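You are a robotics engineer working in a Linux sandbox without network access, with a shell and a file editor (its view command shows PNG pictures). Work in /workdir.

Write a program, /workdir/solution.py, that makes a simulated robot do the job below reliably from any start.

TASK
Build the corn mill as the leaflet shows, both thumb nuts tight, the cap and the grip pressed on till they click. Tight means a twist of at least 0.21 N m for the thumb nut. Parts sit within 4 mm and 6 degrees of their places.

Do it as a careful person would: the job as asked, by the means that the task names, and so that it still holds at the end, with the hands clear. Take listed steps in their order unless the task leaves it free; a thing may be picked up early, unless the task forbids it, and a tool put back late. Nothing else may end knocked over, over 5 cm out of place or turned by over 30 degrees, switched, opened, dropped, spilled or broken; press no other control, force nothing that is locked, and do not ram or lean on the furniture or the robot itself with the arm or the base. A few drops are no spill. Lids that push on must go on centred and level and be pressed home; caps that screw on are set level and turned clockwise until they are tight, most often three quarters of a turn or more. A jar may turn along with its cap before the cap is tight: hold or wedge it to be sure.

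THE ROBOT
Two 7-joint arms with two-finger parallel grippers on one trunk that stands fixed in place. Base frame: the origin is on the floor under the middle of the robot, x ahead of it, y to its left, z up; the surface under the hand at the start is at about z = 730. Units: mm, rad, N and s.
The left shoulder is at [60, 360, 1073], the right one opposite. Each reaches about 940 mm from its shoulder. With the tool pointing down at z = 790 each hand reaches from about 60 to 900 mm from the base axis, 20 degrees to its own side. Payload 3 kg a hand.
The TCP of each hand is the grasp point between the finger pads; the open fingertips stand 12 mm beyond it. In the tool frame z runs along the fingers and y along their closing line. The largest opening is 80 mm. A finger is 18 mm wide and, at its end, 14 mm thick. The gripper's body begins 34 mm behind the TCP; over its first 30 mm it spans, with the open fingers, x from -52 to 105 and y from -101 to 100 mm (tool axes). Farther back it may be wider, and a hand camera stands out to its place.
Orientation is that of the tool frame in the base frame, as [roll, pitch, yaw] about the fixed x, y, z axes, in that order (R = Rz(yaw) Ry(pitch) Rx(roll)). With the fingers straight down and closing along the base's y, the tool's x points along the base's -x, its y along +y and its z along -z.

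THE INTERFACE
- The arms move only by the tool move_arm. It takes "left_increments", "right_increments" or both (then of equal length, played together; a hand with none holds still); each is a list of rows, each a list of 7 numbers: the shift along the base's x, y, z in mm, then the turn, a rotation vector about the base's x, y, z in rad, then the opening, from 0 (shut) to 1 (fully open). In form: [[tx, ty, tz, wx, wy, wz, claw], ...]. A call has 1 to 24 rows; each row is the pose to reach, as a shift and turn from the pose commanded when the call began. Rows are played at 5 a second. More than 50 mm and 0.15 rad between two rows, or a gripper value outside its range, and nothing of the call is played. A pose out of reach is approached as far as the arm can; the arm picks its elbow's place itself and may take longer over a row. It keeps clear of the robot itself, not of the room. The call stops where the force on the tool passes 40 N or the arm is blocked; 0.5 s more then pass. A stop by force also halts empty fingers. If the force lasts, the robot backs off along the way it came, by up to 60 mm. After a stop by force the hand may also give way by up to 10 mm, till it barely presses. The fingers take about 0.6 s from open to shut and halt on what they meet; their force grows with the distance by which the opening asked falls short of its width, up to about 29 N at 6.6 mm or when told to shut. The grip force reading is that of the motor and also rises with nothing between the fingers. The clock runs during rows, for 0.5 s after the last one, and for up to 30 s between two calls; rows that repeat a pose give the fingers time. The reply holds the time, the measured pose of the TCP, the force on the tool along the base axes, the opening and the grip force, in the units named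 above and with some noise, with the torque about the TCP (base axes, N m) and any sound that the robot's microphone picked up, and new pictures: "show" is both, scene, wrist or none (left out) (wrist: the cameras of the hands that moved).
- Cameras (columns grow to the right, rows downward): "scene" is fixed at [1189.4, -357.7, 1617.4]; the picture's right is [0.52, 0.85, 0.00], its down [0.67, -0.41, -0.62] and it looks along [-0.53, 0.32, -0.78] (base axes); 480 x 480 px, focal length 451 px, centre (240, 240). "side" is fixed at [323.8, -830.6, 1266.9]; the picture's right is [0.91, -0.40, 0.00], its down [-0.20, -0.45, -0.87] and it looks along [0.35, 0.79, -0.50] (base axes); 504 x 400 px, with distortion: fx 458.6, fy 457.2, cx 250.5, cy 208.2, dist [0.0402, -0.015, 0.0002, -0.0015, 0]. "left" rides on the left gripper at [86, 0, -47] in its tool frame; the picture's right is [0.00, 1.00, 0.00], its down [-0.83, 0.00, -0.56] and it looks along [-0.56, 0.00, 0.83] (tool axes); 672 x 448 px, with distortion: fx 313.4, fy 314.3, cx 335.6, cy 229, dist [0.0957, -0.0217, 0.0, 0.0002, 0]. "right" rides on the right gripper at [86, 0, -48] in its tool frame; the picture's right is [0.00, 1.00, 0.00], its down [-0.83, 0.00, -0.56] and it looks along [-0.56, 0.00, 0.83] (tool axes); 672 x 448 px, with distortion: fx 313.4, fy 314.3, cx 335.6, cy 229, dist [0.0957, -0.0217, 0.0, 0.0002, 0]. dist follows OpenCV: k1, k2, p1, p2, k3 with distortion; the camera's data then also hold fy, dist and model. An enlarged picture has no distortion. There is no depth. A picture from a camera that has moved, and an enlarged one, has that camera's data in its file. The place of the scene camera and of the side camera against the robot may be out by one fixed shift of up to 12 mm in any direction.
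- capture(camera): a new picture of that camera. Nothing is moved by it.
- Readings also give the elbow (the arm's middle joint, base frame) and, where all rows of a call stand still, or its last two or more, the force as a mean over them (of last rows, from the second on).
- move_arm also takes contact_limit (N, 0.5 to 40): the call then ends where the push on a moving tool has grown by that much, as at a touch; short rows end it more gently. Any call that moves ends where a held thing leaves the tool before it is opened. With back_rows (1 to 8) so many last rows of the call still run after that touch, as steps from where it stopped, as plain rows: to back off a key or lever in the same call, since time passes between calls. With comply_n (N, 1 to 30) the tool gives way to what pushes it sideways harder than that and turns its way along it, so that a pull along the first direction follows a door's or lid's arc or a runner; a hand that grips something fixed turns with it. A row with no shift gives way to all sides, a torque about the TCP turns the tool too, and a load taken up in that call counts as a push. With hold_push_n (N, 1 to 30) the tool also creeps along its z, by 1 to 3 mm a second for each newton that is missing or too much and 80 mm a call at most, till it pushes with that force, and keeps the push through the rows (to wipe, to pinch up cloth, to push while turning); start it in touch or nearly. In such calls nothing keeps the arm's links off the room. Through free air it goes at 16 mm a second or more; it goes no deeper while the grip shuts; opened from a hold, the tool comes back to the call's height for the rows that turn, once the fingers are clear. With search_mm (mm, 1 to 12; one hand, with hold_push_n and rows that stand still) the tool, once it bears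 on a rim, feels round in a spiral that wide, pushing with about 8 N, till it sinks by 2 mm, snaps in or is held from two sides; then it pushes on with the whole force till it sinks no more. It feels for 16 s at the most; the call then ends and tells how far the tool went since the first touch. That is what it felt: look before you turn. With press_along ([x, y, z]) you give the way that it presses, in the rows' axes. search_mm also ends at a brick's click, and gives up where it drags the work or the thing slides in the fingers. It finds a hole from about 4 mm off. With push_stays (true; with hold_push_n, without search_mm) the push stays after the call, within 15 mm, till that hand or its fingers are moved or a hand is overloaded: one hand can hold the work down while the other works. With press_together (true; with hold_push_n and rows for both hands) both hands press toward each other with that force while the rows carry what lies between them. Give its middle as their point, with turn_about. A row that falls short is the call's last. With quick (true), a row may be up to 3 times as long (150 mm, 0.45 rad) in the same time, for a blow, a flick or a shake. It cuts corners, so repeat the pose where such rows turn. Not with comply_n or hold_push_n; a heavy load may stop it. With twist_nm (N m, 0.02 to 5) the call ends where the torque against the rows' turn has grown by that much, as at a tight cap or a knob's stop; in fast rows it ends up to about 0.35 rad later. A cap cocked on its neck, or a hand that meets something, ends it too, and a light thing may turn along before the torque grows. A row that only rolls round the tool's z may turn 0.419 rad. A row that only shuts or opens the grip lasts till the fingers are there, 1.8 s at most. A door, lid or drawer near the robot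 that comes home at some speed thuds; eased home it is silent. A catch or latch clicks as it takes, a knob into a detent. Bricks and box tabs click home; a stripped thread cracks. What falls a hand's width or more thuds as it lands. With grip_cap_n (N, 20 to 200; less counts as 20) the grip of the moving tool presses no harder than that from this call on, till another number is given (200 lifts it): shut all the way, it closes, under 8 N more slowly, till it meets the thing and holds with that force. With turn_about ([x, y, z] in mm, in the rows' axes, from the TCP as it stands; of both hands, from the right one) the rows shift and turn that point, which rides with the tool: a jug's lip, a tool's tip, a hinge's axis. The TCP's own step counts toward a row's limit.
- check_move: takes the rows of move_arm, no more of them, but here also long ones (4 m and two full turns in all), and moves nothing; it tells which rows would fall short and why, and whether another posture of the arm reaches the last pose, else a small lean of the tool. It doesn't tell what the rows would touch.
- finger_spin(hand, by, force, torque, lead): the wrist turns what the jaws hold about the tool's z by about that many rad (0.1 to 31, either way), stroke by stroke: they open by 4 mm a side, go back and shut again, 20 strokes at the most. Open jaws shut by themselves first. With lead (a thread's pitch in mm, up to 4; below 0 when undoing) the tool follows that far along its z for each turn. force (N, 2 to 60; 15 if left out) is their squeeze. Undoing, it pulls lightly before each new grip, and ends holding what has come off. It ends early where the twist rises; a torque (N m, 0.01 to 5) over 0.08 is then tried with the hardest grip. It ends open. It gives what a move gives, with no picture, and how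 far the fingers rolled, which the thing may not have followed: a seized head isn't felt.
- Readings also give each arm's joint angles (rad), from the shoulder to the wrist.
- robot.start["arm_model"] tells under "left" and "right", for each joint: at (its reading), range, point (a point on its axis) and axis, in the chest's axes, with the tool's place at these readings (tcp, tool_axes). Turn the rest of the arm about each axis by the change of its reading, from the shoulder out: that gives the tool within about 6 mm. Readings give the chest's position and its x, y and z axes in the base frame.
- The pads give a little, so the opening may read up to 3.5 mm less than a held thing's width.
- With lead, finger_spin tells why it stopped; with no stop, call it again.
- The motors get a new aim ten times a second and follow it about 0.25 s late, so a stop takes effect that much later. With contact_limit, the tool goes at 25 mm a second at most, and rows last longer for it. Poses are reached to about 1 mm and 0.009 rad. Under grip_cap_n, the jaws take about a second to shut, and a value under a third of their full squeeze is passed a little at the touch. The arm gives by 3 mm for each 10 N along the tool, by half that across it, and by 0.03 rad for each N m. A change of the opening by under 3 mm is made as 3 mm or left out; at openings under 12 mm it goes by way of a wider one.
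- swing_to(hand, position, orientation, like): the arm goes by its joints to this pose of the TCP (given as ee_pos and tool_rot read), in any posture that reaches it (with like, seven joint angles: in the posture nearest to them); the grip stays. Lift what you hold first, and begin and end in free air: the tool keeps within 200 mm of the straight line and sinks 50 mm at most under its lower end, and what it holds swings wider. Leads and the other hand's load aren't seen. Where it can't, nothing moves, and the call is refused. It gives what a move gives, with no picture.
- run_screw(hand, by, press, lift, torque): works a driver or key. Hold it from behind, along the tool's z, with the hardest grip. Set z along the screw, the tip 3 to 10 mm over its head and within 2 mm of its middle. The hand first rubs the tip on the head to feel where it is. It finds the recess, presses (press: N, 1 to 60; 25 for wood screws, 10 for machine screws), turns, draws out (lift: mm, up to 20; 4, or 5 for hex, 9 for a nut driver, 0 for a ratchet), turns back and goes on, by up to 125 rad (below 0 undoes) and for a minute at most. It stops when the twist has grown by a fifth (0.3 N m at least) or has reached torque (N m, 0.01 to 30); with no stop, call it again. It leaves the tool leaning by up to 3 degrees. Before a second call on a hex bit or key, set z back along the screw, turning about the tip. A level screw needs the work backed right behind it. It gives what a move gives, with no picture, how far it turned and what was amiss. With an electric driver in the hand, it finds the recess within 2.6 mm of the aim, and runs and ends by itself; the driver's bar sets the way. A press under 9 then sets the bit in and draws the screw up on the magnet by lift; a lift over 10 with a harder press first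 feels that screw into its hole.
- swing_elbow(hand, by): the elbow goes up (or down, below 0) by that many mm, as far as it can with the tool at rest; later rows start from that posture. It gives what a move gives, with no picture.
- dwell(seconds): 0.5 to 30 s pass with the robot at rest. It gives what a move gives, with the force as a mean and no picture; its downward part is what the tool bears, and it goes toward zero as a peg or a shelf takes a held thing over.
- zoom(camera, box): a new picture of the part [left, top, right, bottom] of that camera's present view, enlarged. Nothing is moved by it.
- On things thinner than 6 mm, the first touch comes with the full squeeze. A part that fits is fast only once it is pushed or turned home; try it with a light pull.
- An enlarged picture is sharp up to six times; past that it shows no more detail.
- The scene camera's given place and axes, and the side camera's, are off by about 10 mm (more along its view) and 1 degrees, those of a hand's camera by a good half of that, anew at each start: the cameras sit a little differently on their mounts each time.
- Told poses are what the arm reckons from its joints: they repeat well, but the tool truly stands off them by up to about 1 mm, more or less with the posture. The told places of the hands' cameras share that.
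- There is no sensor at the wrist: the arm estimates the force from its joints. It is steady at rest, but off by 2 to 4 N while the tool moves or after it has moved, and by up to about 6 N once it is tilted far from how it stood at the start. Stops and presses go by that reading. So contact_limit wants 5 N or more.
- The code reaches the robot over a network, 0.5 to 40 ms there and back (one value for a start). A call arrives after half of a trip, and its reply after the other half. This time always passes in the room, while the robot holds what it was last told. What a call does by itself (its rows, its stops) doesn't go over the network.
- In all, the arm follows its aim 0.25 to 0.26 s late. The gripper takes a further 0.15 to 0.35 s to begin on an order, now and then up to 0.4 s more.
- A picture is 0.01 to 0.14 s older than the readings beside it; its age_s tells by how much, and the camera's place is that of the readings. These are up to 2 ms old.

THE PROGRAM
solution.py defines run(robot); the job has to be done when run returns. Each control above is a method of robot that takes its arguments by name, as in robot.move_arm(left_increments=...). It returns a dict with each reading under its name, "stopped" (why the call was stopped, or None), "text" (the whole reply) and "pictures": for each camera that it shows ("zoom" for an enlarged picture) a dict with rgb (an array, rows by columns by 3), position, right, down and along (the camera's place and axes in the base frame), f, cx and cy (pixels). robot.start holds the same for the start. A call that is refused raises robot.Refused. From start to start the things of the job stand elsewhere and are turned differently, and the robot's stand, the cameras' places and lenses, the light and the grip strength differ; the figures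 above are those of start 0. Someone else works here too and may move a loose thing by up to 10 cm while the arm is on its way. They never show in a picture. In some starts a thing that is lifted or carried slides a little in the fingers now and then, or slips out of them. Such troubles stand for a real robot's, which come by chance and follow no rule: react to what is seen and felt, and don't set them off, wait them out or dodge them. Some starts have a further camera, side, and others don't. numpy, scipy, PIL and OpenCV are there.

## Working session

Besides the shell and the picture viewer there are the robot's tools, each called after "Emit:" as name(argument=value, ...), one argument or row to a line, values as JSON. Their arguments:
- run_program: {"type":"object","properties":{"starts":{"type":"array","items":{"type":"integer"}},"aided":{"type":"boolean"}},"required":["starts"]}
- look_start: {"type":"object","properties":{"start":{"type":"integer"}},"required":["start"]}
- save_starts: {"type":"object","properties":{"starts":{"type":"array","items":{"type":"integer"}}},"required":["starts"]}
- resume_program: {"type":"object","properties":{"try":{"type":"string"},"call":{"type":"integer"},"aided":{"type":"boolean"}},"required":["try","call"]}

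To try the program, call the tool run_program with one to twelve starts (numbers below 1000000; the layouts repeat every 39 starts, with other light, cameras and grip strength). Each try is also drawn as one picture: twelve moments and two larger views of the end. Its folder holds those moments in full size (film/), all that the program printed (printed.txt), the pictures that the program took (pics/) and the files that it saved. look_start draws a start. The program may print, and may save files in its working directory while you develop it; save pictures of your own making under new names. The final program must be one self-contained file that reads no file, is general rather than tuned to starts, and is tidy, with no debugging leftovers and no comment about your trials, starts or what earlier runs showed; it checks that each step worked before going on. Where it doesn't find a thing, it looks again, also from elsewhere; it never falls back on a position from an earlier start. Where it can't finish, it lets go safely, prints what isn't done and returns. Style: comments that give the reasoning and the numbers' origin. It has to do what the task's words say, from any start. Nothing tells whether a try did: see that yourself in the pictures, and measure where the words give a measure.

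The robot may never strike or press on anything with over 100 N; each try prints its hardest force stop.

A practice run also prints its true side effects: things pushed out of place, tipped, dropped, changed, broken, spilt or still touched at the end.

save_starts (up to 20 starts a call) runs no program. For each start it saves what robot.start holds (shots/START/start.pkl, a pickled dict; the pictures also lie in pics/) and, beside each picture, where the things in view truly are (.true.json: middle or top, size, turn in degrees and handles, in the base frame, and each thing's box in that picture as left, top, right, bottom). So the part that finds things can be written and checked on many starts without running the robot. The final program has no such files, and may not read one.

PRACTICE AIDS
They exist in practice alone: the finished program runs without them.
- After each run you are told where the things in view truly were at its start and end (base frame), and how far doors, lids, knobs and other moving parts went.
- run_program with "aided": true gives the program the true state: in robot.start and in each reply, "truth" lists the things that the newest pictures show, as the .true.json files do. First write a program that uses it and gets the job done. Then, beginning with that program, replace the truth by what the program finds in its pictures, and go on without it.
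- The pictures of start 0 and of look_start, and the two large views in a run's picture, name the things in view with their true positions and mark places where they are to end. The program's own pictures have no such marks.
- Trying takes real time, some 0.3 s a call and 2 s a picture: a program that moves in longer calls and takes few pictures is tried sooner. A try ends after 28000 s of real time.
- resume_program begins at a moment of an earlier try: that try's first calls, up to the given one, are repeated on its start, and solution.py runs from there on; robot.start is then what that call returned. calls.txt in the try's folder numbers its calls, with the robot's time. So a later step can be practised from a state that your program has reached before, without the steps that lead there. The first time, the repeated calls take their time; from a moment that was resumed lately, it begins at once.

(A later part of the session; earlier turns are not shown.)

```bash
cd /workdir && cat src/f_arm.py; sed -n 1,150p src/g_world.py
```

```text
# ----------------------------------------------------------------------------------------------
# The arms
# ----------------------------------------------------------------------------------------------

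class Trouble(Exception):
    """A step went otherwise than planned and has to be begun again."""


class Arm:
    def __init__(self, robot, side):
        self.robot, self.side = robot, side
        self.sign = 1 if side == "left" else -1
        start, model = robot.start, robot.start["arm_model"][side]
        chest = pose(start["chest position"], np.array(start["chest axes"], float).T)
        self.points = apply(chest, model["point"])
        self.axes = unit(model["axis"]) @ chest[:3, :3].T
        self.q_model, self.limits = np.array(model["at"]), np.array(model["range"])
        self.tool_model = chest @ pose(model["tcp"], np.array(model["tool_axes"], float).T)
        self.shoulder = self.points[0]
        self.home = pose((580, self.sign * 330, 1080), DOWN)  # high up; nearer in, the elbow would swing back and out
        self.mount, self.white = np.eye(4), None  # of the hand camera; both come from the survey
        self.held = self.hold = None  # the name of the part in the fingers and its pose in the tool frame
        self.held_width, self.clicks = 0.0, 0
        self.read(start)
        self.opening = min(self.gap, 80.0)
        self.lens = self.view(start["pictures"][side])

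    def read(self, reply):
        side = self.side
        self.T = pose(reply[side + "_ee_pos"], Rotation.from_euler("xyz", reply[side + "_tool_rot"]).as_matrix())
        self.p = self.T[:3, 3]
        self.q = np.array(reply[side + "_joint angles"])
        self.gap, self.squeeze = reply[side + "_finger_gap"], reply[side + "_gripper_force"]
        self.clicks += bool(re.search("heard:.*(snap|click)", reply.get("text", "")))
        if self.held and (self.gap < 0.4 * self.held_width or "left the tool" in (reply["stopped"] or "")):
            name, self.held = self.held, None
            raise Trouble(f"the {name} slipped out of the fingers")
        return reply

    # Kinematics

    def forward(self, q):
        """The tool's pose, and a point and the direction of each joint's axis."""
        T, points, axes = np.eye(4), [], []
        for point, axis, turn in zip(self.points, self.axes, q - self.q_model):
            points.append(apply(T, point))
            axes.append(T[:3, :3] @ axis)
            R = rot(axis * turn)
            T = T @ pose(point - R @ point, R)
        return T @ self.tool_model, np.array(points), np.array(axes)

    def azimuth(self, p):
        return np.arctan2(p[1] - self.shoulder[1], p[0] - self.shoulder[0])

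    def middle_yaw(self, p):
        """The tool's yaw at a place with the last joint in the middle of its range."""
        return self.azimuth(p) + self.sign * self.limits[6].mean()

    def wrist_yaw(self, yaw, p, within=np.pi):
        """Yaw unwrapped into the last joint's range."""
        return self.middle_yaw(p) + np.clip(wrap(yaw - self.middle_yaw(p)), -within, within)

    def upright(self, T):
        """A tool pose without its lean, and with the last joint well off its limits."""
        return pose(T[:3, 3], tool_axes(self.wrist_yaw(yaw_and_lean(T[:3, :3])[0], T[:3, 3], 2.5)))

    def within_reach(self, T):
        """A tool pose, drawn in toward the shoulder if the arm would be stretched there. By the arm's model, the
        wrist is 207 mm behind the TCP, 88 mm beside the tool's axis, and 719 mm from the shoulder at the most."""
        wrist = apply(T, (0, 0, -207)) - self.shoulder
        wrist -= 88 * unit(wrist - (wrist @ T[:3, 2]) * T[:3, 2])
        beyond = np.hypot(*wrist[:2]) - np.sqrt(max(716 ** 2 - wrist[2] ** 2, 0))
        return shifted(T, -unit(wrist * (1, 1, 0)) * max(beyond, 0))

    def solve(self, T):
        """Joint angles for a tool pose with the elbow up and all joints off their limits, or None."""
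        p = T[:3, 3]
        yaw = self.wrist_yaw(yaw_and_lean(T[:3, :3])[0], p)
        q = np.array([-self.sign * self.azimuth(p), 0.5, 0, 1.7, 0, 0.95, self.sign * (yaw - self.azimuth(p))])
        for _ in range(25):
            # The third joint stays at zero, which keeps the elbow in the arm's own plane.
            q, error = self.approach(q, T, [0, 1, 3, 4, 5, 6])
            if error < 2e-3:
                inside = (q > self.limits[:, 0] + 0.2) & (q < self.limits[:, 1] - 0.2)
                return q if inside.all() and q[3] > 0.55 else None  # the arm is straight at 0.47
        return None

    def approach(self, q, T, free):
        """The least change of the free joints that brings the tool nearer to T, and how far off it was."""
        now, points, axes = self.forward(q)
        error = np.r_[(T[:3, 3] - now[:3, 3]) / 300, rotvec(T[:3, :3] @ now[:3, :3].T)]
        J = np.c_[np.cross(axes, now[:3, 3] - points) / 300, axes].T[:, free]
        q = q.copy()
        q[free] += np.clip(J.T @ np.linalg.solve(J @ J.T + 3e-4 * np.eye(6), error), -0.4, 0.4)
        return q, np.linalg.norm(error)

    def postures(self, poses):
        """The joint angles that the arm will have along a path. It always takes the least joint
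        motion, so its elbow drifts sideways when the wrist turns."""
        q = self.q
        for T in poses:
            for _ in range(2):
                q, _ = self.approach(q, T, list(range(7)))
            yield q

    def elbow_offset(self, q):
        """How far the elbow is out of the vertical plane through the shoulder and the wrist."""
        joints = self.forward(q)[1] - self.shoulder
        return abs(joints[3] @ unit(np.cross(UP, joints[4])))

    # Motion

    def send(self, rows, **options):
        """Plays rows of (shift, turn, opening in mm). Returns the reply."""
        rows = [[float(v) for v in (*shift, *turn, opening / 80)] for shift, turn, opening in rows]
        return self.read(self.robot.move_arm(**{self.side + "_increments": rows}, **options))

    def play(self, poses, **options):
        """Plays tool poses as rows. They count from the measured pose, so repeating a move corrects it."""
        return self.send([(T[:3, 3] - self.p, rotvec(T[:3, :3] @ self.T[:3, :3].T), self.opening) for T in poses], **options)

    def path(self, *goals, step=45.0):
        """Poses through the goals in straight lines; the wrist turns the way that its range allows."""
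        poses, p0, (yaw0, lean0) = [], self.p, yaw_and_lean(self.T[:3, :3])
        by_joint = self.azimuth(p0) + self.sign * self.q[6]
        yaw0 = by_joint + wrap(yaw0 - by_joint)
        for T in goals:
            p1, (yaw1, lean1) = T[:3, 3], yaw_and_lean(T[:3, :3])
            slight = abs(wrap(yaw1 - yaw0)) < 0.4 and abs(self.azimuth(p1) - self.azimuth(p0)) < 0.25
            yaw1 = yaw0 + wrap(yaw1 - yaw0) if slight else self.wrist_yaw(yaw1, p1)
            turn = np.hypot(yaw1 - yaw0, np.linalg.norm(lean1 - lean0)) + 0.5 * abs(yaw1 - yaw0) * np.linalg.norm(lean1)
            count = int(max(np.linalg.norm(p1 - p0) / step, turn / 0.13) + 0.999)
            poses += [pose(p0 + k / count * (p1 - p0), tool_axes(yaw0 + k / count * (yaw1 - yaw0), lean0 + k / count * (lean1 - lean0)))
                      for k in range(1, count + 1)]
            p0, yaw0, lean0 = p1, yaw1, lean1
        return poses or [goals[-1]]

    def move(self, *goals, step=45.0, rest=0, **options):
        """Goes through the goals and rests there for so many rows; returns why it stopped, or None."""
        poses = self.path(*goals, step=step)
        for first in range(0, len(poses), 18):
            batch = self.path(*poses[first:first + 18], step=48.0)[:22]
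            reply = self.play(batch + batch[-1:] * rest * (first + 18 >= len(poses)), **options)
            if reply["stopped"]:
                return reply["stopped"]
            missed = inv(self.T) @ batch[-1]
            if np.linalg.norm(missed[:3, 3]) > 20 or np.linalg.norm(rotvec(missed[:3, :3])) > 0.15:
                return f"the {self.side} arm falls short"
        return None

    def roll(self, angle, opening, sink=0.0, **options):
        """Opens or shuts the fingers, sinks, and turns the upright tool on the spot; returns why it stopped, or None.
        These rows count from the commanded pose: corrections would pile up while the fingers hold something fixed."""
        self.opening, count = opening, int(abs(angle) / 0.41) + 1  # a row that only rolls may turn 0.419 rad
        rows = [(0 * UP, 0 * UP, opening)] + [(-sink * UP, angle * k / count * UP, opening) for k in range(not sink, count + 1)]
        return self.send(rows, **options)["stopped"]

    def straighten(self):
        """Brings the elbow back into the arm's own plane. Raising it does that with the tool at rest, but
        not while the upper arm stands upright or leans back; then the arm goes by its joints."""
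        angles, q = Rotation.from_matrix(self.T[:3, :3]).as_euler("xyz"), self.solve(self.T)
        with contextlib.suppress(self.robot.Refused):
            if q is not None and self.q[1] < 0.35:
                self.read(self.robot.swing_to(hand=self.side, position=self.p.tolist(), orientation=angles.tolist(), like=q.tolist()))
                return
        self.read(self.robot.swing_elbow(hand=self.side, by=150))

    def set_opening(self, opening, **options):
        self.opening = float(np.clip(opening, 0, 80))
        return self.play([self.T], **options)

    # Pictures

    def view(self, picture):
        return View(picture, self.mount, self.white, self.gap)

    def lens_at(self, T):
        """The camera as it would stand with the tool at T, for working out what it sees."""
        self.lens.told, self.lens.gap = T @ CAMERA, self.gap
        self.lens.set_mount(self.mount)
        return self.lens

    def capture(self):
        return self.view(self.robot.capture(camera=self.side)["pictures"][self.side])

    def zoom(self, points, margin=0.0):
        """An enlarged picture that holds the points, with a margin in mm round them."""
        lens = self.lens_at(self.T)
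        pixels = lens.project(np.asarray(points, float))
        pixels = np.clip(pixels, 0, lens.size)
        half = (pixels.max(0) - pixels.min(0)) / 2 + margin * lens.scale(np.mean(points, axis=0))
        half = np.clip((half / lens.size).max(), 1 / 12, 0.499) * lens.size  # sharp up to six times
        middle = np.clip((pixels.max(0) + pixels.min(0)) / 2, half + 0.01, lens.size - half - 0.01)
        box = [float(v) for v in (*(middle - half), *(middle + half))]
        return self.view(self.robot.zoom(camera=self.side, box=box)["pictures"]["zoom"])


# ----------------------------------------------------------------------------------------------
# The work place: finding things on it
# ----------------------------------------------------------------------------------------------

LEAFLET_WIDTH, LEAFLET_LENGTH = 420.0, 300.0
FLAT = (5, 5, 2, 1e-3, 1e-3, 0.2)  # the spread of a pose that stands level
SMALL = ("nut", "bush", "cap", "grip")
SURE = 0.55  # a fit in the survey's pictures, which are coarse, that ends the search
# Bare steel parts that have fallen over: the tilts in which they rest, and the headings to try, in degrees.
# The hopper lies at 53 degrees, or at 12 more or less across an edge of the board.
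LYING = {"shaft": [(90, range(0, 180, 5))], "pan": [(180, [0])],
         "hopper": [(180, [0])] + [(degrees, range(0, 360, 15)) for degrees in (53, 65, 41)]}
# The paint to look for, and the height at which it shows over the part's foot.
MARKS = {"base": ("green", 14), "bridge": ("green", 16), "runner": ("green", 34), "bed": ("stone", 18),
         "bush": ("red", 6), "crank": ("green", 10), "nut": ("brass", 8), "grip": ("wood", 12), "cap": ("black", 8)}


def kind(name):
    return name.rstrip("12")


def shape_of(name):
    return SHAPES[kind(name)]


def bearing(name, T):
    """The direction about the vertical in which a part points, or a round one leans."""
    return np.arctan2(T[1, 2], T[0, 2]) if shape_of(name).round else heading(T)


def tipped_to(name, T, degrees):
    """The pose with another tilt, in the same direction."""
    return turned(T, rot(unit(np.cross(UP, T[:3, 2])) * np.radians(degrees - tilt(T))), apply(T, shape_of(name).middle))


def end_for_end(name, T):
    return T @ turned(np.eye(4), rot((np.pi, 0, 0)), shape_of(name).middle)


def worm(T, views):
    """How much rougher a shaft at T looks along its worm, from 42 to 78 mm, than along its plain ends."""
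    ratios, z = [], np.arange(5, 136, 0.5)
    for view in views:
        across = unit(np.cross(apply(inv(T), view.eye), UP))
        pixels = view.project(apply(T, [np.outer(z, UP) + side * across for side in range(-8, 9, 2)]))
        if view.shows(pixels).mean() > 0.9:
            rough = abs(np.gradient(np.log(sample(view.smooth, pixels).mean(2) + 25), axis=1)).mean(0)
            ratios.append(rough[abs(z - 60) < 18].mean() / (rough[(z < 36) | (z > 88)].mean() + 0.002))
    return np.median(ratios or [0])


def shaft_like(name, T, views):
    """From 0 to 1. Any two long edges look like a lying shaft, but for the worm."""
    if name != "shaft" or tilt(T) < 45:
        return 1.0
    return np.interp(max(worm(T, views), worm(end_for_end(name, T), views)), (1, 2.5), (0.1, 1))  # a worm gives 3 to 4


def is_reversed(name, T, view):
    """The cap, the grip and the shaft have nearly the same outline end for end. Tells whether the
    picture shows the dark bore, or the worm, at the other end than the pose has it."""
    shape = shape_of(name)
    sight = unit(apply(inv(T), view.eye) - shape.middle)
    if name in ("cap", "grip") and abs(sight[2]) > 0.4:
        t, z = np.linspace(0, 2 * np.pi, 24), 2 * shape.middle[2] * (sight[2] > 0)
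        rings = apply(T, [np.c_[r * np.cos(t), r * np.sin(t), 0 * t + z] for r in (3.0, 8.3)])
        inner, outer = np.median(sample(view.smooth, view.project(rings)).mean(2), axis=1)
        return (inner < 0.75 * outer) == (sight[2] > 0)
    return name == "shaft" and tilt(T) > 45 and worm(end_for_end(name, T), [view]) > worm(T, [view])


def fit_leaflet(places):
    """The leaflet as a slab: the plane, leaning back, that holds most of the matched features."""
    places = places[(places[:, 2] > BOARD_Z + 25) & (places[:, 2] < 1020) & (places[:, 0] > 700)]
    best, chance = [], np.random.default_rng(0)
    for _ in range(400 if len(places) > 20 else 0):
        a, b, c = places[chance.choice(len(places), 3, replace=False)]
        normal = unit(np.cross(b - a, c - a))
        near = places[abs((places - a) @ normal) < 3]
        if 0.2 < abs(normal[2]) < 0.8 and len(near) > len(best):
            best = near
    if len(best) < 20:
        return None
    middle = best.mean(0)
    normal = np.linalg.svd(best - middle, full_matrices=False)[2][2]
    normal *= np.sign(normal[2])
    level = unit(np.cross(UP, normal))
    rising = np.cross(normal, level)
    T = pose(middle - rising * (middle[2] - TABLE_Z) / rising[2], np.c_[level, rising, normal])
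    # Only a part of its width may have been seen: the slab covers every place that it can then have.
    low, high = np.percentile((best - middle) @ level, (1, 99))
    sides = min(low, high + 15 - LEAFLET_WIDTH), max(high, low - 15 + LEAFLET_WIDTH)
    return Shape(Box("paper", sides, (0, LEAFLET_LENGTH), (-260, 0))), T  # solid to the back, with its stand


class World:
    """The last known poses of the board, the leaflet and the parts."""

    def __init__(self):
        self.board = None
        self.fixtures = []  # (shape, pose) of the leaflet and the shaft's socket
        self.poses = {}
        self.built = ["base"]
        self.absent = []  # (name, place) where a close look did not find a part

    def things(self, *but):
        return [(shape_of(name), T) for name, T in self.poses.items() if name not in but] + self.fixtures

    def move_mill(self, T):
        """Puts the base at T, and with it all that is built."""
        change = T @ np.linalg.inv(self.poses["base"])  # exact, or rounding errors would grow with each move
        for name in self.built:
            self.poses[name] = change @ self.poses[name]

    def ground(self, points, margin=0.0):
        """The height of the board, less a margin along its edges, or the table under the points."""
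        if self.board is None:
            return np.full(len(points), BOARD_Z)
        over = (abs(apply(inv(self.board), points)[:, :2]) < BOARD.solids[0].high[:2] - margin).all(1)
        return np.where(over, BOARD_Z, TABLE_Z)

    @staticmethod
    def room(points, things, within=100.0):
        """The distances of the points from each of the things, as far as these are near enough to matter."""
        distances = np.full((len(things), len(points)), 200.0)
        squares = (points ** 2).sum(1)
        for row, (shape, T) in zip(distances, things):
            middle = apply(T, shape.middle)
            near = squares - 2 * points @ middle + middle @ middle < (shape.radius + within) ** 2
            if near.any():
                row[near] = shape.distance((points[near] - T[:3, 3]) @ T[:3, :3])
        return distances

    def resting(self, shape, R, xy, level=None):
        """The pose of a shape that is let down over a place till it touches the ground, or a level."""
        T = pose(np.r_[xy[:2], 0] - R @ shape.middle, R)
        points = apply(T, shape.hull)
        return shifted(T, UP * ((level or self.ground(points)) - points[:, 2]).max())

    def level(self, name):
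        """The height of what bears a part, or None where that is the ground."""
        points = apply(self.poses[name], shape_of(name).hull)
        return points[:, 2].min() if (points[:, 2] - self.ground(points)).min() > 6 else None

    def grounded(self, name, T, eye):
        """A pose measured in one picture, mended by what the ground allows: a part on it stands exactly
        upright or lies exactly level, and one that seems sunk into it is really nearer to the camera."""
        for degrees, within in ((0, 4), (90, 6), (180, 6)):
            if abs(tilt(T) - degrees) < within and name != "shaft":  # which leans in its socket
                T = tipped_to(name, T, degrees)
```

```bash
cd /workdir && sed -n 150,320p src/g_world.py; cat src/h_plan.py
```

```text
                T = tipped_to(name, T, degrees)
        points, sight = apply(T, shape_of(name).hull), unit(eye - T[:3, 3])
        rise = np.clip((self.ground(points, 5.0) - points[:, 2]).max() - 0.5, 0, 10)
        if name == "bridge" and abs(T[2, 3] - BOARD_Z - RESTS) < 3.5 and tilt(T) < 1:
            rise = BOARD_Z + RESTS - T[2, 3]
        return shifted(T, sight / max(sight[2], 0.5) * rise)

    def patches(self, name, views, count):
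        """The places, seen from above, that look most like a part's painted outline: (xy, heading)."""
        shape, (colour, height) = shape_of(name), MARKS[kind(name)]
        x, y = np.meshgrid(np.arange(280, 1040, 2.0), np.arange(-640, 720, 2.0), indexing="ij")
        grid = np.stack([x, y, 0 * x + BOARD_Z + height], -1)
        total, seen = np.zeros(x.shape), np.zeros(x.shape)
        for view in views:
            pixels = view.project(grid)
            shown = view.shows(pixels, view.free & view.uncovered(self.things(name)))
            total += view.paint(colour, pixels) * shown
            seen += shown
        painted = (total / (seen + 0.3)).astype(np.float32)
        if self.board is not None:
            painted *= abs(y - self.board[1, 3]) < TABLE_HALF
        half, scores = int(shape.radius / 2) + 7, []
        headings = [0.0] if shape.round else np.arange(0, 2 * np.pi if name == "crank" else np.pi, np.pi / 24)
        for turn in headings:
            inner = np.zeros((2 * half + 1,) * 2, np.uint8)
            for solid in shape.solids:
                outline = ((solid.hull - shape.middle) @ rot_z(turn).T)[:, 1::-1] / 2 + half
                if solid.colour == colour:
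                    cv2.fillConvexPoly(inner, cv2.convexHull(np.round(outline).astype(np.int32)), 1)
            outer = cv2.dilate(inner, np.ones((13, 13))) - cv2.dilate(inner, np.ones((5, 5)))
            scores.append(cv2.filter2D(painted, -1, inner / inner.sum() - 0.7 * outer / outer.sum()))
        best, turns = np.max(scores, axis=0), np.argmax(scores, axis=0)
        peaks = np.argwhere((best == ndimage.maximum_filter(best, 15)) & (best > max(0.1, 0.4 * best.max())))
        peaks = sorted(map(tuple, peaks), key=lambda cell: -best[cell])[:count]
        return [(grid[cell][:2], headings[turns[cell]]) for cell in peaks]

    def outlines(self, name, views, count, lying=None):
        """The places where the edges of a bare steel part, which has no paint to go by, show best."""
        shape, others, found = shape_of(name), self.things(name), []
        for x, y in itertools.product(range(-240, 241, 120), range(-480, 481, 120)):
            xy = apply(self.board, (x, y, 0))
            shifts = square(60, 3.0)
            shifts = shifts[self.room(xy + shifts + 8 * UP, others).min(0) > shape.hull[:, 0].max() / 2]
            if lying:
                angle, turns = map(np.radians, lying)
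                starts = [self.resting(shape, rot_z(turn) @ rot((0, angle, 0)), xy) for turn in turns]
            else:
                leans = [np.zeros(3)]
                if name == "hopper":  # it may hang over an edge of the board, and then leans outward
                    leans += [0.33 * np.cross(UP, out) for out in np.r_[np.eye(3)[:2], -np.eye(3)[:2]]
                              if abs(out[:2] @ (x, y) - abs(out[:2]) @ BOARD.solids[0].high[:2]) < 90]
                starts = [pose(np.r_[xy[:2], BOARD_Z + shape.middle[2] - 9 * np.linalg.norm(lean)], rot(lean))
                          @ pose(-shape.middle) for lean in leans]
            found += [slide(shape, T, views, others, shifts) for T in starts if len(shifts)]
        found = sorted(found, key=lambda pair: -pair[1])[:200]
        found.sort(key=lambda pair: -pair[1] * shaft_like(name, pair[0], views))
        return [(apply(T, shape.middle)[:2], bearing(name, T)) for T, _ in found[:count]]

    @staticmethod
    def attitudes(name, turn):
        """The ways in which a part may lie, in groups, the usual first."""
        def tipped(angle, count):
            return [rot(rot_z(turn + 2 * np.pi * k / count)[:, 1] * angle) @ rot_z(turn) for k in range(count)]
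        # Over the length of the base or the bridge, the paint's rough heading is too far out for the edges to be found.
        yield [rot_z(turn + off) for off in (np.arange(-4, 5) * 0.035 if name in ("base", "bridge") else [0])]
        if name not in ("base", "shaft"):  # over an edge of the board, or on something
            yield tipped(0.28, 8) + (tipped(0.14, 8) if name in ("pan", "hopper") else [])
        if kind(name) in SMALL:
            yield tipped(np.pi / 2, 16) + tipped(0.95, 12)
            yield tipped(np.pi, 1)
        elif name == "crank":
            # On its side, or upside down on its hub and its pin; the paint does not tell its ends apart then.
            for tips in ([rot((side, 0, 0)) for side in (np.pi / 2, -np.pi / 2)], [rot((0, -0.26, 0)) @ rot((np.pi, 0, 0))]):
                yield [rot_z(turn + end + off) @ tip for tip in tips for end in (0, np.pi) for off in (-0.15, 0, 0.15)]
        for degrees, _ in LYING.get(name, ()):
            yield tipped(np.radians(degrees), 1)
            if degrees == 180:  # on top of something
                yield tipped(np.pi - 0.17, 8)

    def lie(self, name, views, enough, xy, turn, level=None):
        """The pose of a loose part near a place that fits the pictures best, and its quality."""
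        shape, others, best = shape_of(name), self.things(name), (None, -1.0)
        shifts = square(9, 1.5) if level is None else square(30, 2.0)
        for group in self.attitudes(name, turn):
            starts = [self.resting(shape, R, xy, level) for R in group]
            if name == "bridge":
                starts += [shifted(T, RESTS * UP) for T in starts]
            starts = sorted((slide(shape, T, views, others, shifts) for T in starts), key=lambda pair: -pair[1])
            spread = FLAT if abs(group[0][2, 2]) > 0.99 and name != "shaft" else (5, 5, 3, 0.2, 0.2, 0.2)
            found = best_fit(shape, [T for T, _ in starts[:4]], views, others, reach=4.0, spread=spread)
            # A tilted pose has more freedom to fit, so it has to fit clearly better.
            best = found if found[1] > best[1] + 0.04 else best
            if best[1] > enough:
                break
        return best

    def places(self, name, views, in_mill):
        """Where a part may be, the likeliest first. in_mill lists poses in which it may have stuck there."""
        yield from (self.patches if kind(name) in MARKS else self.outlines)(name, views, 3)
        yield from ((apply(T, shape_of(name).middle), heading(T), T[2, 3]) for T in in_mill)
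        for lying in LYING.get(name, ()):
            yield from self.outlines(name, views, 3, lying)

    def in_view(self, name, T, views):
        """From 0 to 1: how far the pictures can tell of a part at T. Two clear views of it make 1."""
        return min(sum(share_shown(view, shape_of(name), T, self.things(name)) for view in views), 1.0)

    def find(self, name, views, in_mill=()):
        """Looks for a loose part anywhere in the pictures and notes its pose. Returns the fit's quality."""
        best = (None, 0.0)
        for place in self.places(name, views, in_mill):
            T, seen = self.lie(name, views, SURE, *place)
            doubts = sum(kind(other) == kind(name) and np.linalg.norm(at - T[:3, 3]) < 15 for other, at in self.absent)
            seen *= self.in_view(name, T, views) * shaft_like(name, T, views) * 0.8 ** doubts
            best = max(best, (T, seen), key=lambda pair: pair[1])
            if best[1] > SURE:
                break
        T, seen = best
        if seen > 0.25:  # from so far off, heights are good to about 4 mm only
            sunk = self.ground(T[None, :3, 3])[0] - T[2, 3]
            self.poses[name] = shifted(T, UP * max(sunk, 0) * (tilt(T) < 4))
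        return seen

    def confirm(self, name, views):
        """Forgets a loose part if the pictures show its place without it."""
        shape, T = shape_of(name), self.poses[name]
        if self.in_view(name, T, views) == 1:
            if best_fit(shape, [T], views, self.things(name), spread=(2, 2, 1, 0.02, 0.02, 0.03))[1] < SURE:
                del self.poses[name]

    def follow_mill(self, views):
        """Finds the mill again within 11 cm and 30 degrees of its last place. Returns the fit's quality."""
        shape, old, found = SHAPES["base"], self.poses["base"], []
        for turn in np.radians(np.arange(-30, 31, 5)):
            self.move_mill(old @ pose(R=rot_z(turn)))
            found.append(slide(shape, self.poses["base"], views, self.things("base"), square(111, 3.0)))
        self.move_mill(max(found, key=lambda pair: pair[1])[0])
        T, seen = best_fit(shape, [self.poses["base"]], views, self.things("base"), reach=4.0, spread=(5, 5, 0.3, 1e-4, 1e-4, 0.1))
        self.move_mill(T if seen > 0.35 else old)
        return seen

    def follow_crank(self, views):
        """The crank turns freely on the shaft, and the grip with it. Finds where it points now."""
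        turning = [name for name in ("crank", "grip") if name in self.built]
        shape, old, others = shape_of(turning[-1]), self.poses[turning[-1]], self.things("crank", "grip")
        found = [slide(shape, turned(old, rot_z(turn), self.poses["base"][:3, 3]), views, others, square(3, 1.5))
                 for turn in np.radians(range(0, 360, 5))]
        starts = [T for T, _ in sorted(found, key=lambda pair: -pair[1])[:4]]
        T, seen = best_fit(shape, [old, *starts], views, others, SURE, spread=(2, 2, 1, 0.02, 0.02, 0.1))
        if seen > 0.25:
            before, after = (apply(inv(self.poses["base"]) @ each, shape.middle) for each in (old, T))
            turn = np.arctan2(after[1], after[0]) - np.arctan2(before[1], before[0])
            for name in turning:
                self.poses[name] = turned(self.poses[name], rot_z(turn), self.poses["base"][:3, 3])

    def find_board(self, views):
        """The board lies square to the robot or nearly, with the mill base near its middle."""
        T = pose(np.r_[self.poses["base"][:2, 3], BOARD_Z])
        T, _ = slide(BOARD, T, views, self.things(), square(120, 3.0))
        self.board = fit(BOARD, T, views, self.things(), reach=8.0, spread=(20, 20, 1, 1e-3, 1e-3, 0.1))


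# ----------------------------------------------------------------------------------------------
# Planning: how to hold a part and which way to go, clear of everything that was seen
# ----------------------------------------------------------------------------------------------

# Where each part is pinched: the width there, that place's x and y on the part (the pan and the
# hopper are too wide for the jaws and are taken by the wall), and how far down the fingertips go.
# Those of the bridge stay high, since the shaft comes up through it toward the palm.
PINCH = {"pan": (3, 0, 79.5, 10), "bed": (26, 0, 0, 24), "runner": (54, 0, 0, 24), "hopper": (2, 0, 62, 44.2),
         "shaft": (12, 0, 0, 116), "bridge": (32, 0, 0, 3), "nut": (28.6, 0, 0, 4), "bush": (31, 0, 0, 9.5),
         "crank": (29, 0, 0, 3), "cap": (24, 0, 0, 4), "grip": (24, 0, 0, 20)}
BY_THE_WALL = ("pan", "hopper")
# Upside down, their walls are out of reach: the pan is then pinched from its hole to its side, the hopper by its neck.
OVERTURNED = {"pan": (59.4, 0, 52.3, 18), "hopper": (63, 0, 0, 17)}
PITCHES = np.radians([12, 24, 36, 45, 54, 63, 76, 90, 104, 117, 126, 135, 144, 162, 180])
SPARE = 22.0  # by how much the jaws open wider than the part
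ROOM = 18.0  # the clearance wanted on the way
STEEPEST = 1.15  # rad: how far the tool may lean
LEAN_COST = (0.8, 1.8)  # for each rad, in taking a part and in placing it
CEILING = 1110.0
# Close over the ground the hand can tip a part by 75 degrees only, and the part's weight has to do the rest.
# These are the turns about its x and y at which a fallen part may be let go, each with the one that it falls into.
# The last ones only get it out of a tight place.
TOPPLES = {"pan": [((17, 0), (0, 0)), ((74, 0), (0, 0)), ((180, 0), (180, 0))],
           "hopper": [((17, 0), (0, 0)), ((92, 0), (53, 0)), ((180, 0), (180, 0))],
           "crank": [((17, 0), (0, 0)), ((-17, 0), (0, 0)), ((90, 0), (90, 0)), ((-90, 0), (-90, 0)), ((0, -90), (90, 0))]}
TOPPLE = [((17, 0), (0, 0)), ((90, 0), (90, 0)), ((107, 0), (90, 0)), ((180, 0), (180, 0))]  # for the other parts

# T is the tool's pose in the part's frame. Putting the part down is planned with that pose unrolled.
Grasp = collections.namedtuple("Grasp", "T unrolled width opening cost")
Plan = collections.namedtuple("Plan", "cost name arm grasp pick place")


def pinches(name, T, aside):
    """The places to pinch a part at: the pose of the pads' middle, the width there, and a cost.
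    A part that is only to be laid aside offers more of them."""
    fallen, top = tilt(T) > 30, shape_of(name).hull[:, 2].max()
    pinch, pitches = PINCH[kind(name)], [0] if name in BY_THE_WALL and tilt(T) < 10 else [0, *PITCHES, *-PITCHES]
    if name in OVERTURNED and tilt(T) > 100:
        pinch, top, pitches = OVERTURNED[name], OVERTURNED[name][3], [pitch for pitch in pitches if abs(pitch) > 2]
    places = [(*pinch, turn, 0) for turn in ((0, np.pi) if name in ("crank", *BY_THE_WALL) else (0,))]
    if aside and name == "crank":  # by its pin
        places += [(10, PIN_X, 0, 14, turn, 0.5) for turn in np.arange(8) * np.pi / 4]
    if aside and name == "bridge":  # deeper; also off its middle, which weighs on the pads' friction, up to its rests
        places = [(32, x, 0, 1, 0, (x / 22) ** 2) for x in (0, -16, 16, -28, 28, -40, 40)]
    for (width, x, y, tips, turn, cost), pitch in itertools.product(places, pitches):
        # The pad's foremost corner reaches to tips, or nearly to the top of a part that is taken from its foot's side.
        corner = 8 * abs(np.cos(pitch)) + 9 * abs(np.sin(pitch))
        height = tips + corner if abs(pitch) < 1.6 else top - 1.5 - corner
        # Pitched, the pads have only their corners on the thin bridge.
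        yield pose((x, y, height), tool_axes(turn) @ rot((0, pitch, 0))), width, cost + 8 * pitch ** 2 * (name == "bridge")
    if fallen and aside and kind(name) in SMALL:  # end to end
        for turn in (np.pi / 2, -np.pi / 2):
            yield pose((0, 0, top / 2), rot((0, np.pi / 2, 0)) @ tool_axes(turn)), top, 0.3


def grasps(name, T, goal):
    """All ways to hold a part. On a lying one the fingers may have to stay back, to keep off the ground.
    A bridge beyond the upright tool's reach is taken with the tool rolled. The jaws then open little,
    so that the lower finger clears the board while the upper one gets over half of the bridge's side."""
    aside = goal[2, 3] < BOARD_Z + 10
    rolls = np.radians([0, 5, -5, 8, -8, 11, -11, 13, -13] if name == "bridge" and aside else [0])
    for (pads, width, cost), roll in itertools.product(pinches(name, T, aside), rolls):
        for back in (0, 3, 7) if tilt(T) > 30 else (0, 3) if 0 < abs(roll) < 0.1 else (0,):
            tool = backed(pads, 4 + back)  # the pads' middle is 4 mm beyond the TCP
            yield Grasp(turned(tool, rot((roll, 0, 0)), pads[:3, 3]), tool, width,
                        min(width + (12 if roll else SPARE), 80.0), cost + back / 5 + 6 * abs(roll))


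def spins(name, T, count=24):
    """The poses in which a part looks the same as in T."""
    if name == "crank":
        return [T]
    if name == "bridge":
        return [T, T @ pose(R=rot_z(np.pi))]
    steepest = np.arctan2(T[2, 1], T[2, 0])  # starting from here, one of them has a level closing line
    return [T @ pose(R=rot_z(steepest + 2 * np.pi * k / count)) for k in range(count)]


def nearest_spin(name, T, like):
    """Of the poses in which a part looks the same as in T, the one that is most like another."""
    if shape_of(name).round:
        return pose(T[:3, 3], rot_between(like[:3, 2], T[:3, 2]) @ like[:3, :3])
    return max(spins(name, T), key=lambda spin: spin[:3, 0] @ like[:3, 0])


def backed(T, distance):
    return T @ pose((0, 0, -distance))


def leaning(tool):
    return np.arccos(np.clip(-tool[..., 2, 2], -1, 1))


def raised(T, height):
    return shifted(T, UP * max(height - T[2, 3], 0))


def finger_points(gap):
    points = FINGER_POINTS + (0, gap / 2, 0)
    return np.vstack([points, points * (-1, -1, 1)])


class Planner:
    def __init__(self, world, arms, margin=0.0):
        self.world, self.arms = world, arms
        self.margin = margin  # the room to spare round the things, in taking a part
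        self.shunned = []  # (arm, tool pose) of plans that went wrong

    def gaps(self, arm, points, *but, radii=0.0, margin=0.0):
        """The least distance of the points from each thing, the parked hand, the ground and the room's sides."""
        world = self.world
        things = world.things(*but) + [(HAND, other.home) for other in self.arms if other is not arm]
        side = points[:, 1] - world.board[1, 3]
        counter = np.maximum(TABLE_HALF + 20 + side, points[:, 2] - COUNTER_Z)
        rows = np.vstack([world.room(points, things, 35 + 1.5 * np.max(radii)) - margin,
                          points[:, 2] - world.ground(points), TABLE_HALF + 8 - side, counter])
        return (rows - radii).min(1)

    def link_gaps(self, arm, q, *but):
        """The same for the elbow, the forearm and the wrist, as balls."""
        _, joints, axes = arm.forward(q)
        balls = np.r_[np.linspace(joints[3], joints[4], 6), [joints[5] + s * 45 * axes[5] for s in (-1, 1)]]
        return self.gaps(arm, balls, *but, radii=np.r_[100, 82, 66, 60, 56, 48, 48, 48])

    def cost(self, arm, name, part, grasp, placing):
        """How tight it is for the open hand to come to a part, or to leave it upward; infinite where it cannot."""
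        T = part @ (grasp.unrolled if placing else grasp.T)
        way, margin = (UP, 0.0) if placing else (-T[:3, 2], self.margin)
        if leaning(T) > STEEPEST or (HAND_POINTS @ T[2, :3]).min() + T[2, 3] < TABLE_Z:
            return np.inf
        hand, fingers = apply(T, HAND_POINTS), apply(T, finger_points(grasp.width + SPARE if placing else grasp.opening))
        own = shape_of(name).distance(apply(inv(part), hand)).min()
        # The fingers' place is known best, so a millimetre counts double for them.
        gaps = np.r_[own, self.gaps(arm, np.r_[hand, hand + 40 * way], name, margin=margin) - 2,
                     2 * self.gaps(arm, np.r_[fingers, fingers + 20 * way], name, margin=margin / 2)]
        q = arm.solve(T) if gaps.min() > 0.3 else None
        if q is None or arm.solve(shifted(T, 50 * way)) is None:
            return np.inf
        links = self.link_gaps(arm, q, name)
        if links.min() < 5:
            return np.inf
        twist = wrap(yaw_and_lean(T[:3, :3])[0] - arm.azimuth(T[:3, 3]))
        failures = sum(other is arm and np.linalg.norm((P - T)[:3] / (0.5, 0.5, 0.5, 40)) < 1 for other, P in self.shunned)
        return (np.exp(-gaps / 7).sum() + np.exp(-links / 20).sum() + np.exp((0.72 - q[3]) / 0.12)
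                + 0.03 * twist ** 2 + 2 * failures + LEAN_COST[placing] * leaning(T))

    def best_spin(self, arm, name, parts, grasp, placing):
        return min(((self.cost(arm, name, part, grasp, placing), part) for part in parts), key=lambda pair: pair[0])

    def plans(self, name, T, goals):
        """For each goal, the arm and the grasp that suit a part best both at T and there, or None."""
        picks, starts = {}, spins(name, T)
        for goal in goals:
            ends, candidates, best = spins(name, goal), [], None
            for grasp in grasps(name, T, goal):
                leans = leaning(np.array(starts) @ grasp.T).min(), leaning(np.array(ends) @ grasp.unrolled).min()
                for arm in self.arms if max(leans) < STEEPEST else ():
                    cost = grasp.cost + max(0, -arm.sign * (T[1, 3] - goal[1, 3])) / 200  # rather not across the mill
                    candidates.append((cost + np.dot(LEAN_COST, leans), cost, arm, grasp))
            for least, cost, arm, grasp in sorted(candidates, key=lambda candidate: candidate[0]):
                if best and least + 0.4 > best.cost:
                    break
                key = arm.side, grasp.T.tobytes()
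                if key not in picks:
                    picks[key] = self.best_spin(arm, name, starts, grasp, False)
                picking, pick = picks[key]
                if cost + picking < (best.cost if best else np.inf):
                    placing, place = self.best_spin(arm, name, ends, grasp, True)
                    if cost + picking + placing < (best.cost if best else np.inf):
                        best = Plan(cost + picking + placing, name, arm, grasp, pick, place)
            yield best

    def plan(self, name, T, goal):
        return next(self.plans(name, T, [goal]))

    def spots(self, name):
        """Free places for a part on the table in front of the board, the best first: the pose in which
        it is let go, and the one into which it then falls."""
        world, shape = self.world, shape_of(name)
        ways = [((0, 0), (0, 0))] + (TOPPLES.get(name, TOPPLE) if tilt(world.poses[name]) > 30 else [])
        if name == "shaft":  # it does not stand by itself
            ways = [((90, 0), (90, 0))]
        for tips in ways:
            found, tipped = [], any(tips[0])
            for x, y, turn in itertools.product((-215, -250, -285), range(-300, 301, 50), range(2, 10 if tipped else 3)):
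                T, settled = (world.resting(shape, rot_z(turn * np.pi / 4) @ rot(np.radians([*tip, 0])),
                                            apply(world.board, (x, y, 0))) for tip in tips)
                room = world.room(apply(T, shape.hull), world.things(name)).min()
                if room > 30 and T[0, 3] > 370:  # nearer to the trunk the arms are cramped
                    far = np.linalg.norm(T[:2, 3] - world.poses[name][:2, 3])
                    found.append((far / 5 - min(room, 90), T, settled))
            for _, T, settled in sorted(found, key=lambda entry: entry[0])[:40 if tipped else 8]:
                yield T, settled

    def room(self, arm, T):
        """The clearance of a hand at a pose, with what it holds."""
        points = [HAND_POINTS, finger_points(arm.opening or arm.gap)]
        if arm.held:
            points.append(apply(arm.hold, np.r_[shape_of(arm.held).hull, shape_of(arm.held).skin]))
        points = apply(T, np.vstack(points))
        # Any loose part may have been moved into the way unseen; the hopper is 50 mm high.
        return min(self.gaps(arm, points, arm.held).min(), points[:, 2].min() - BOARD_Z - 40)

    def clear(self, arm, T):
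        """The lowest pose over T that has room, or else the one that has most."""
        best = (-np.inf, T)
        for height in np.arange(T[2, 3], max(CEILING, T[2, 3] + 1), 12.0):
            over = arm.within_reach(raised(T, height)) if height > T[2, 3] else T
            room = self.room(arm, over)
            if room > best[0] + 1:
                best = (room, over)
            if room > ROOM:
                break
        return best[1]

    def route(self, arm, goal):
        """Poses to go through: straight up till the hand is clear, across as low as can be, straight down."""
        start, end = self.clear(arm, arm.T), self.clear(arm, goal)
        wanted = min(ROOM, self.room(arm, start), self.room(arm, end)) - 2
        best = (-np.inf, None)
        for height in [0, *np.arange(min(start[2, 3], end[2, 3]) + 40, CEILING, 40.0)]:
            A, B = (arm.within_reach(raised(T, height)) if height > T[2, 3] else T for T in (start, end))
            # Near the wall or the leaflet the hand may have to turn elsewhere than all along the way.
            inner = np.r_[0.5 * (A + B)[:2, 3] * (0.9, 0.7), max(A[2, 3], B[2, 3])]
            for via in ([], [pose(inner, rot_z(arm.azimuth(inner) - arm.azimuth(T[:3, 3])) @ T[:3, :3]) for T in (A, B)]):
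                way = [A, *via, B]
                room = min(self.room(arm, T) for T in [A, *arm.path(*way, step=25.0)[len(arm.path(A, step=25.0)):]])
                if room > best[0] + 1:
                    best = (room, way)
                if room > wanted:
                    return [*way, goal]
        return [*best[1], goal]
```

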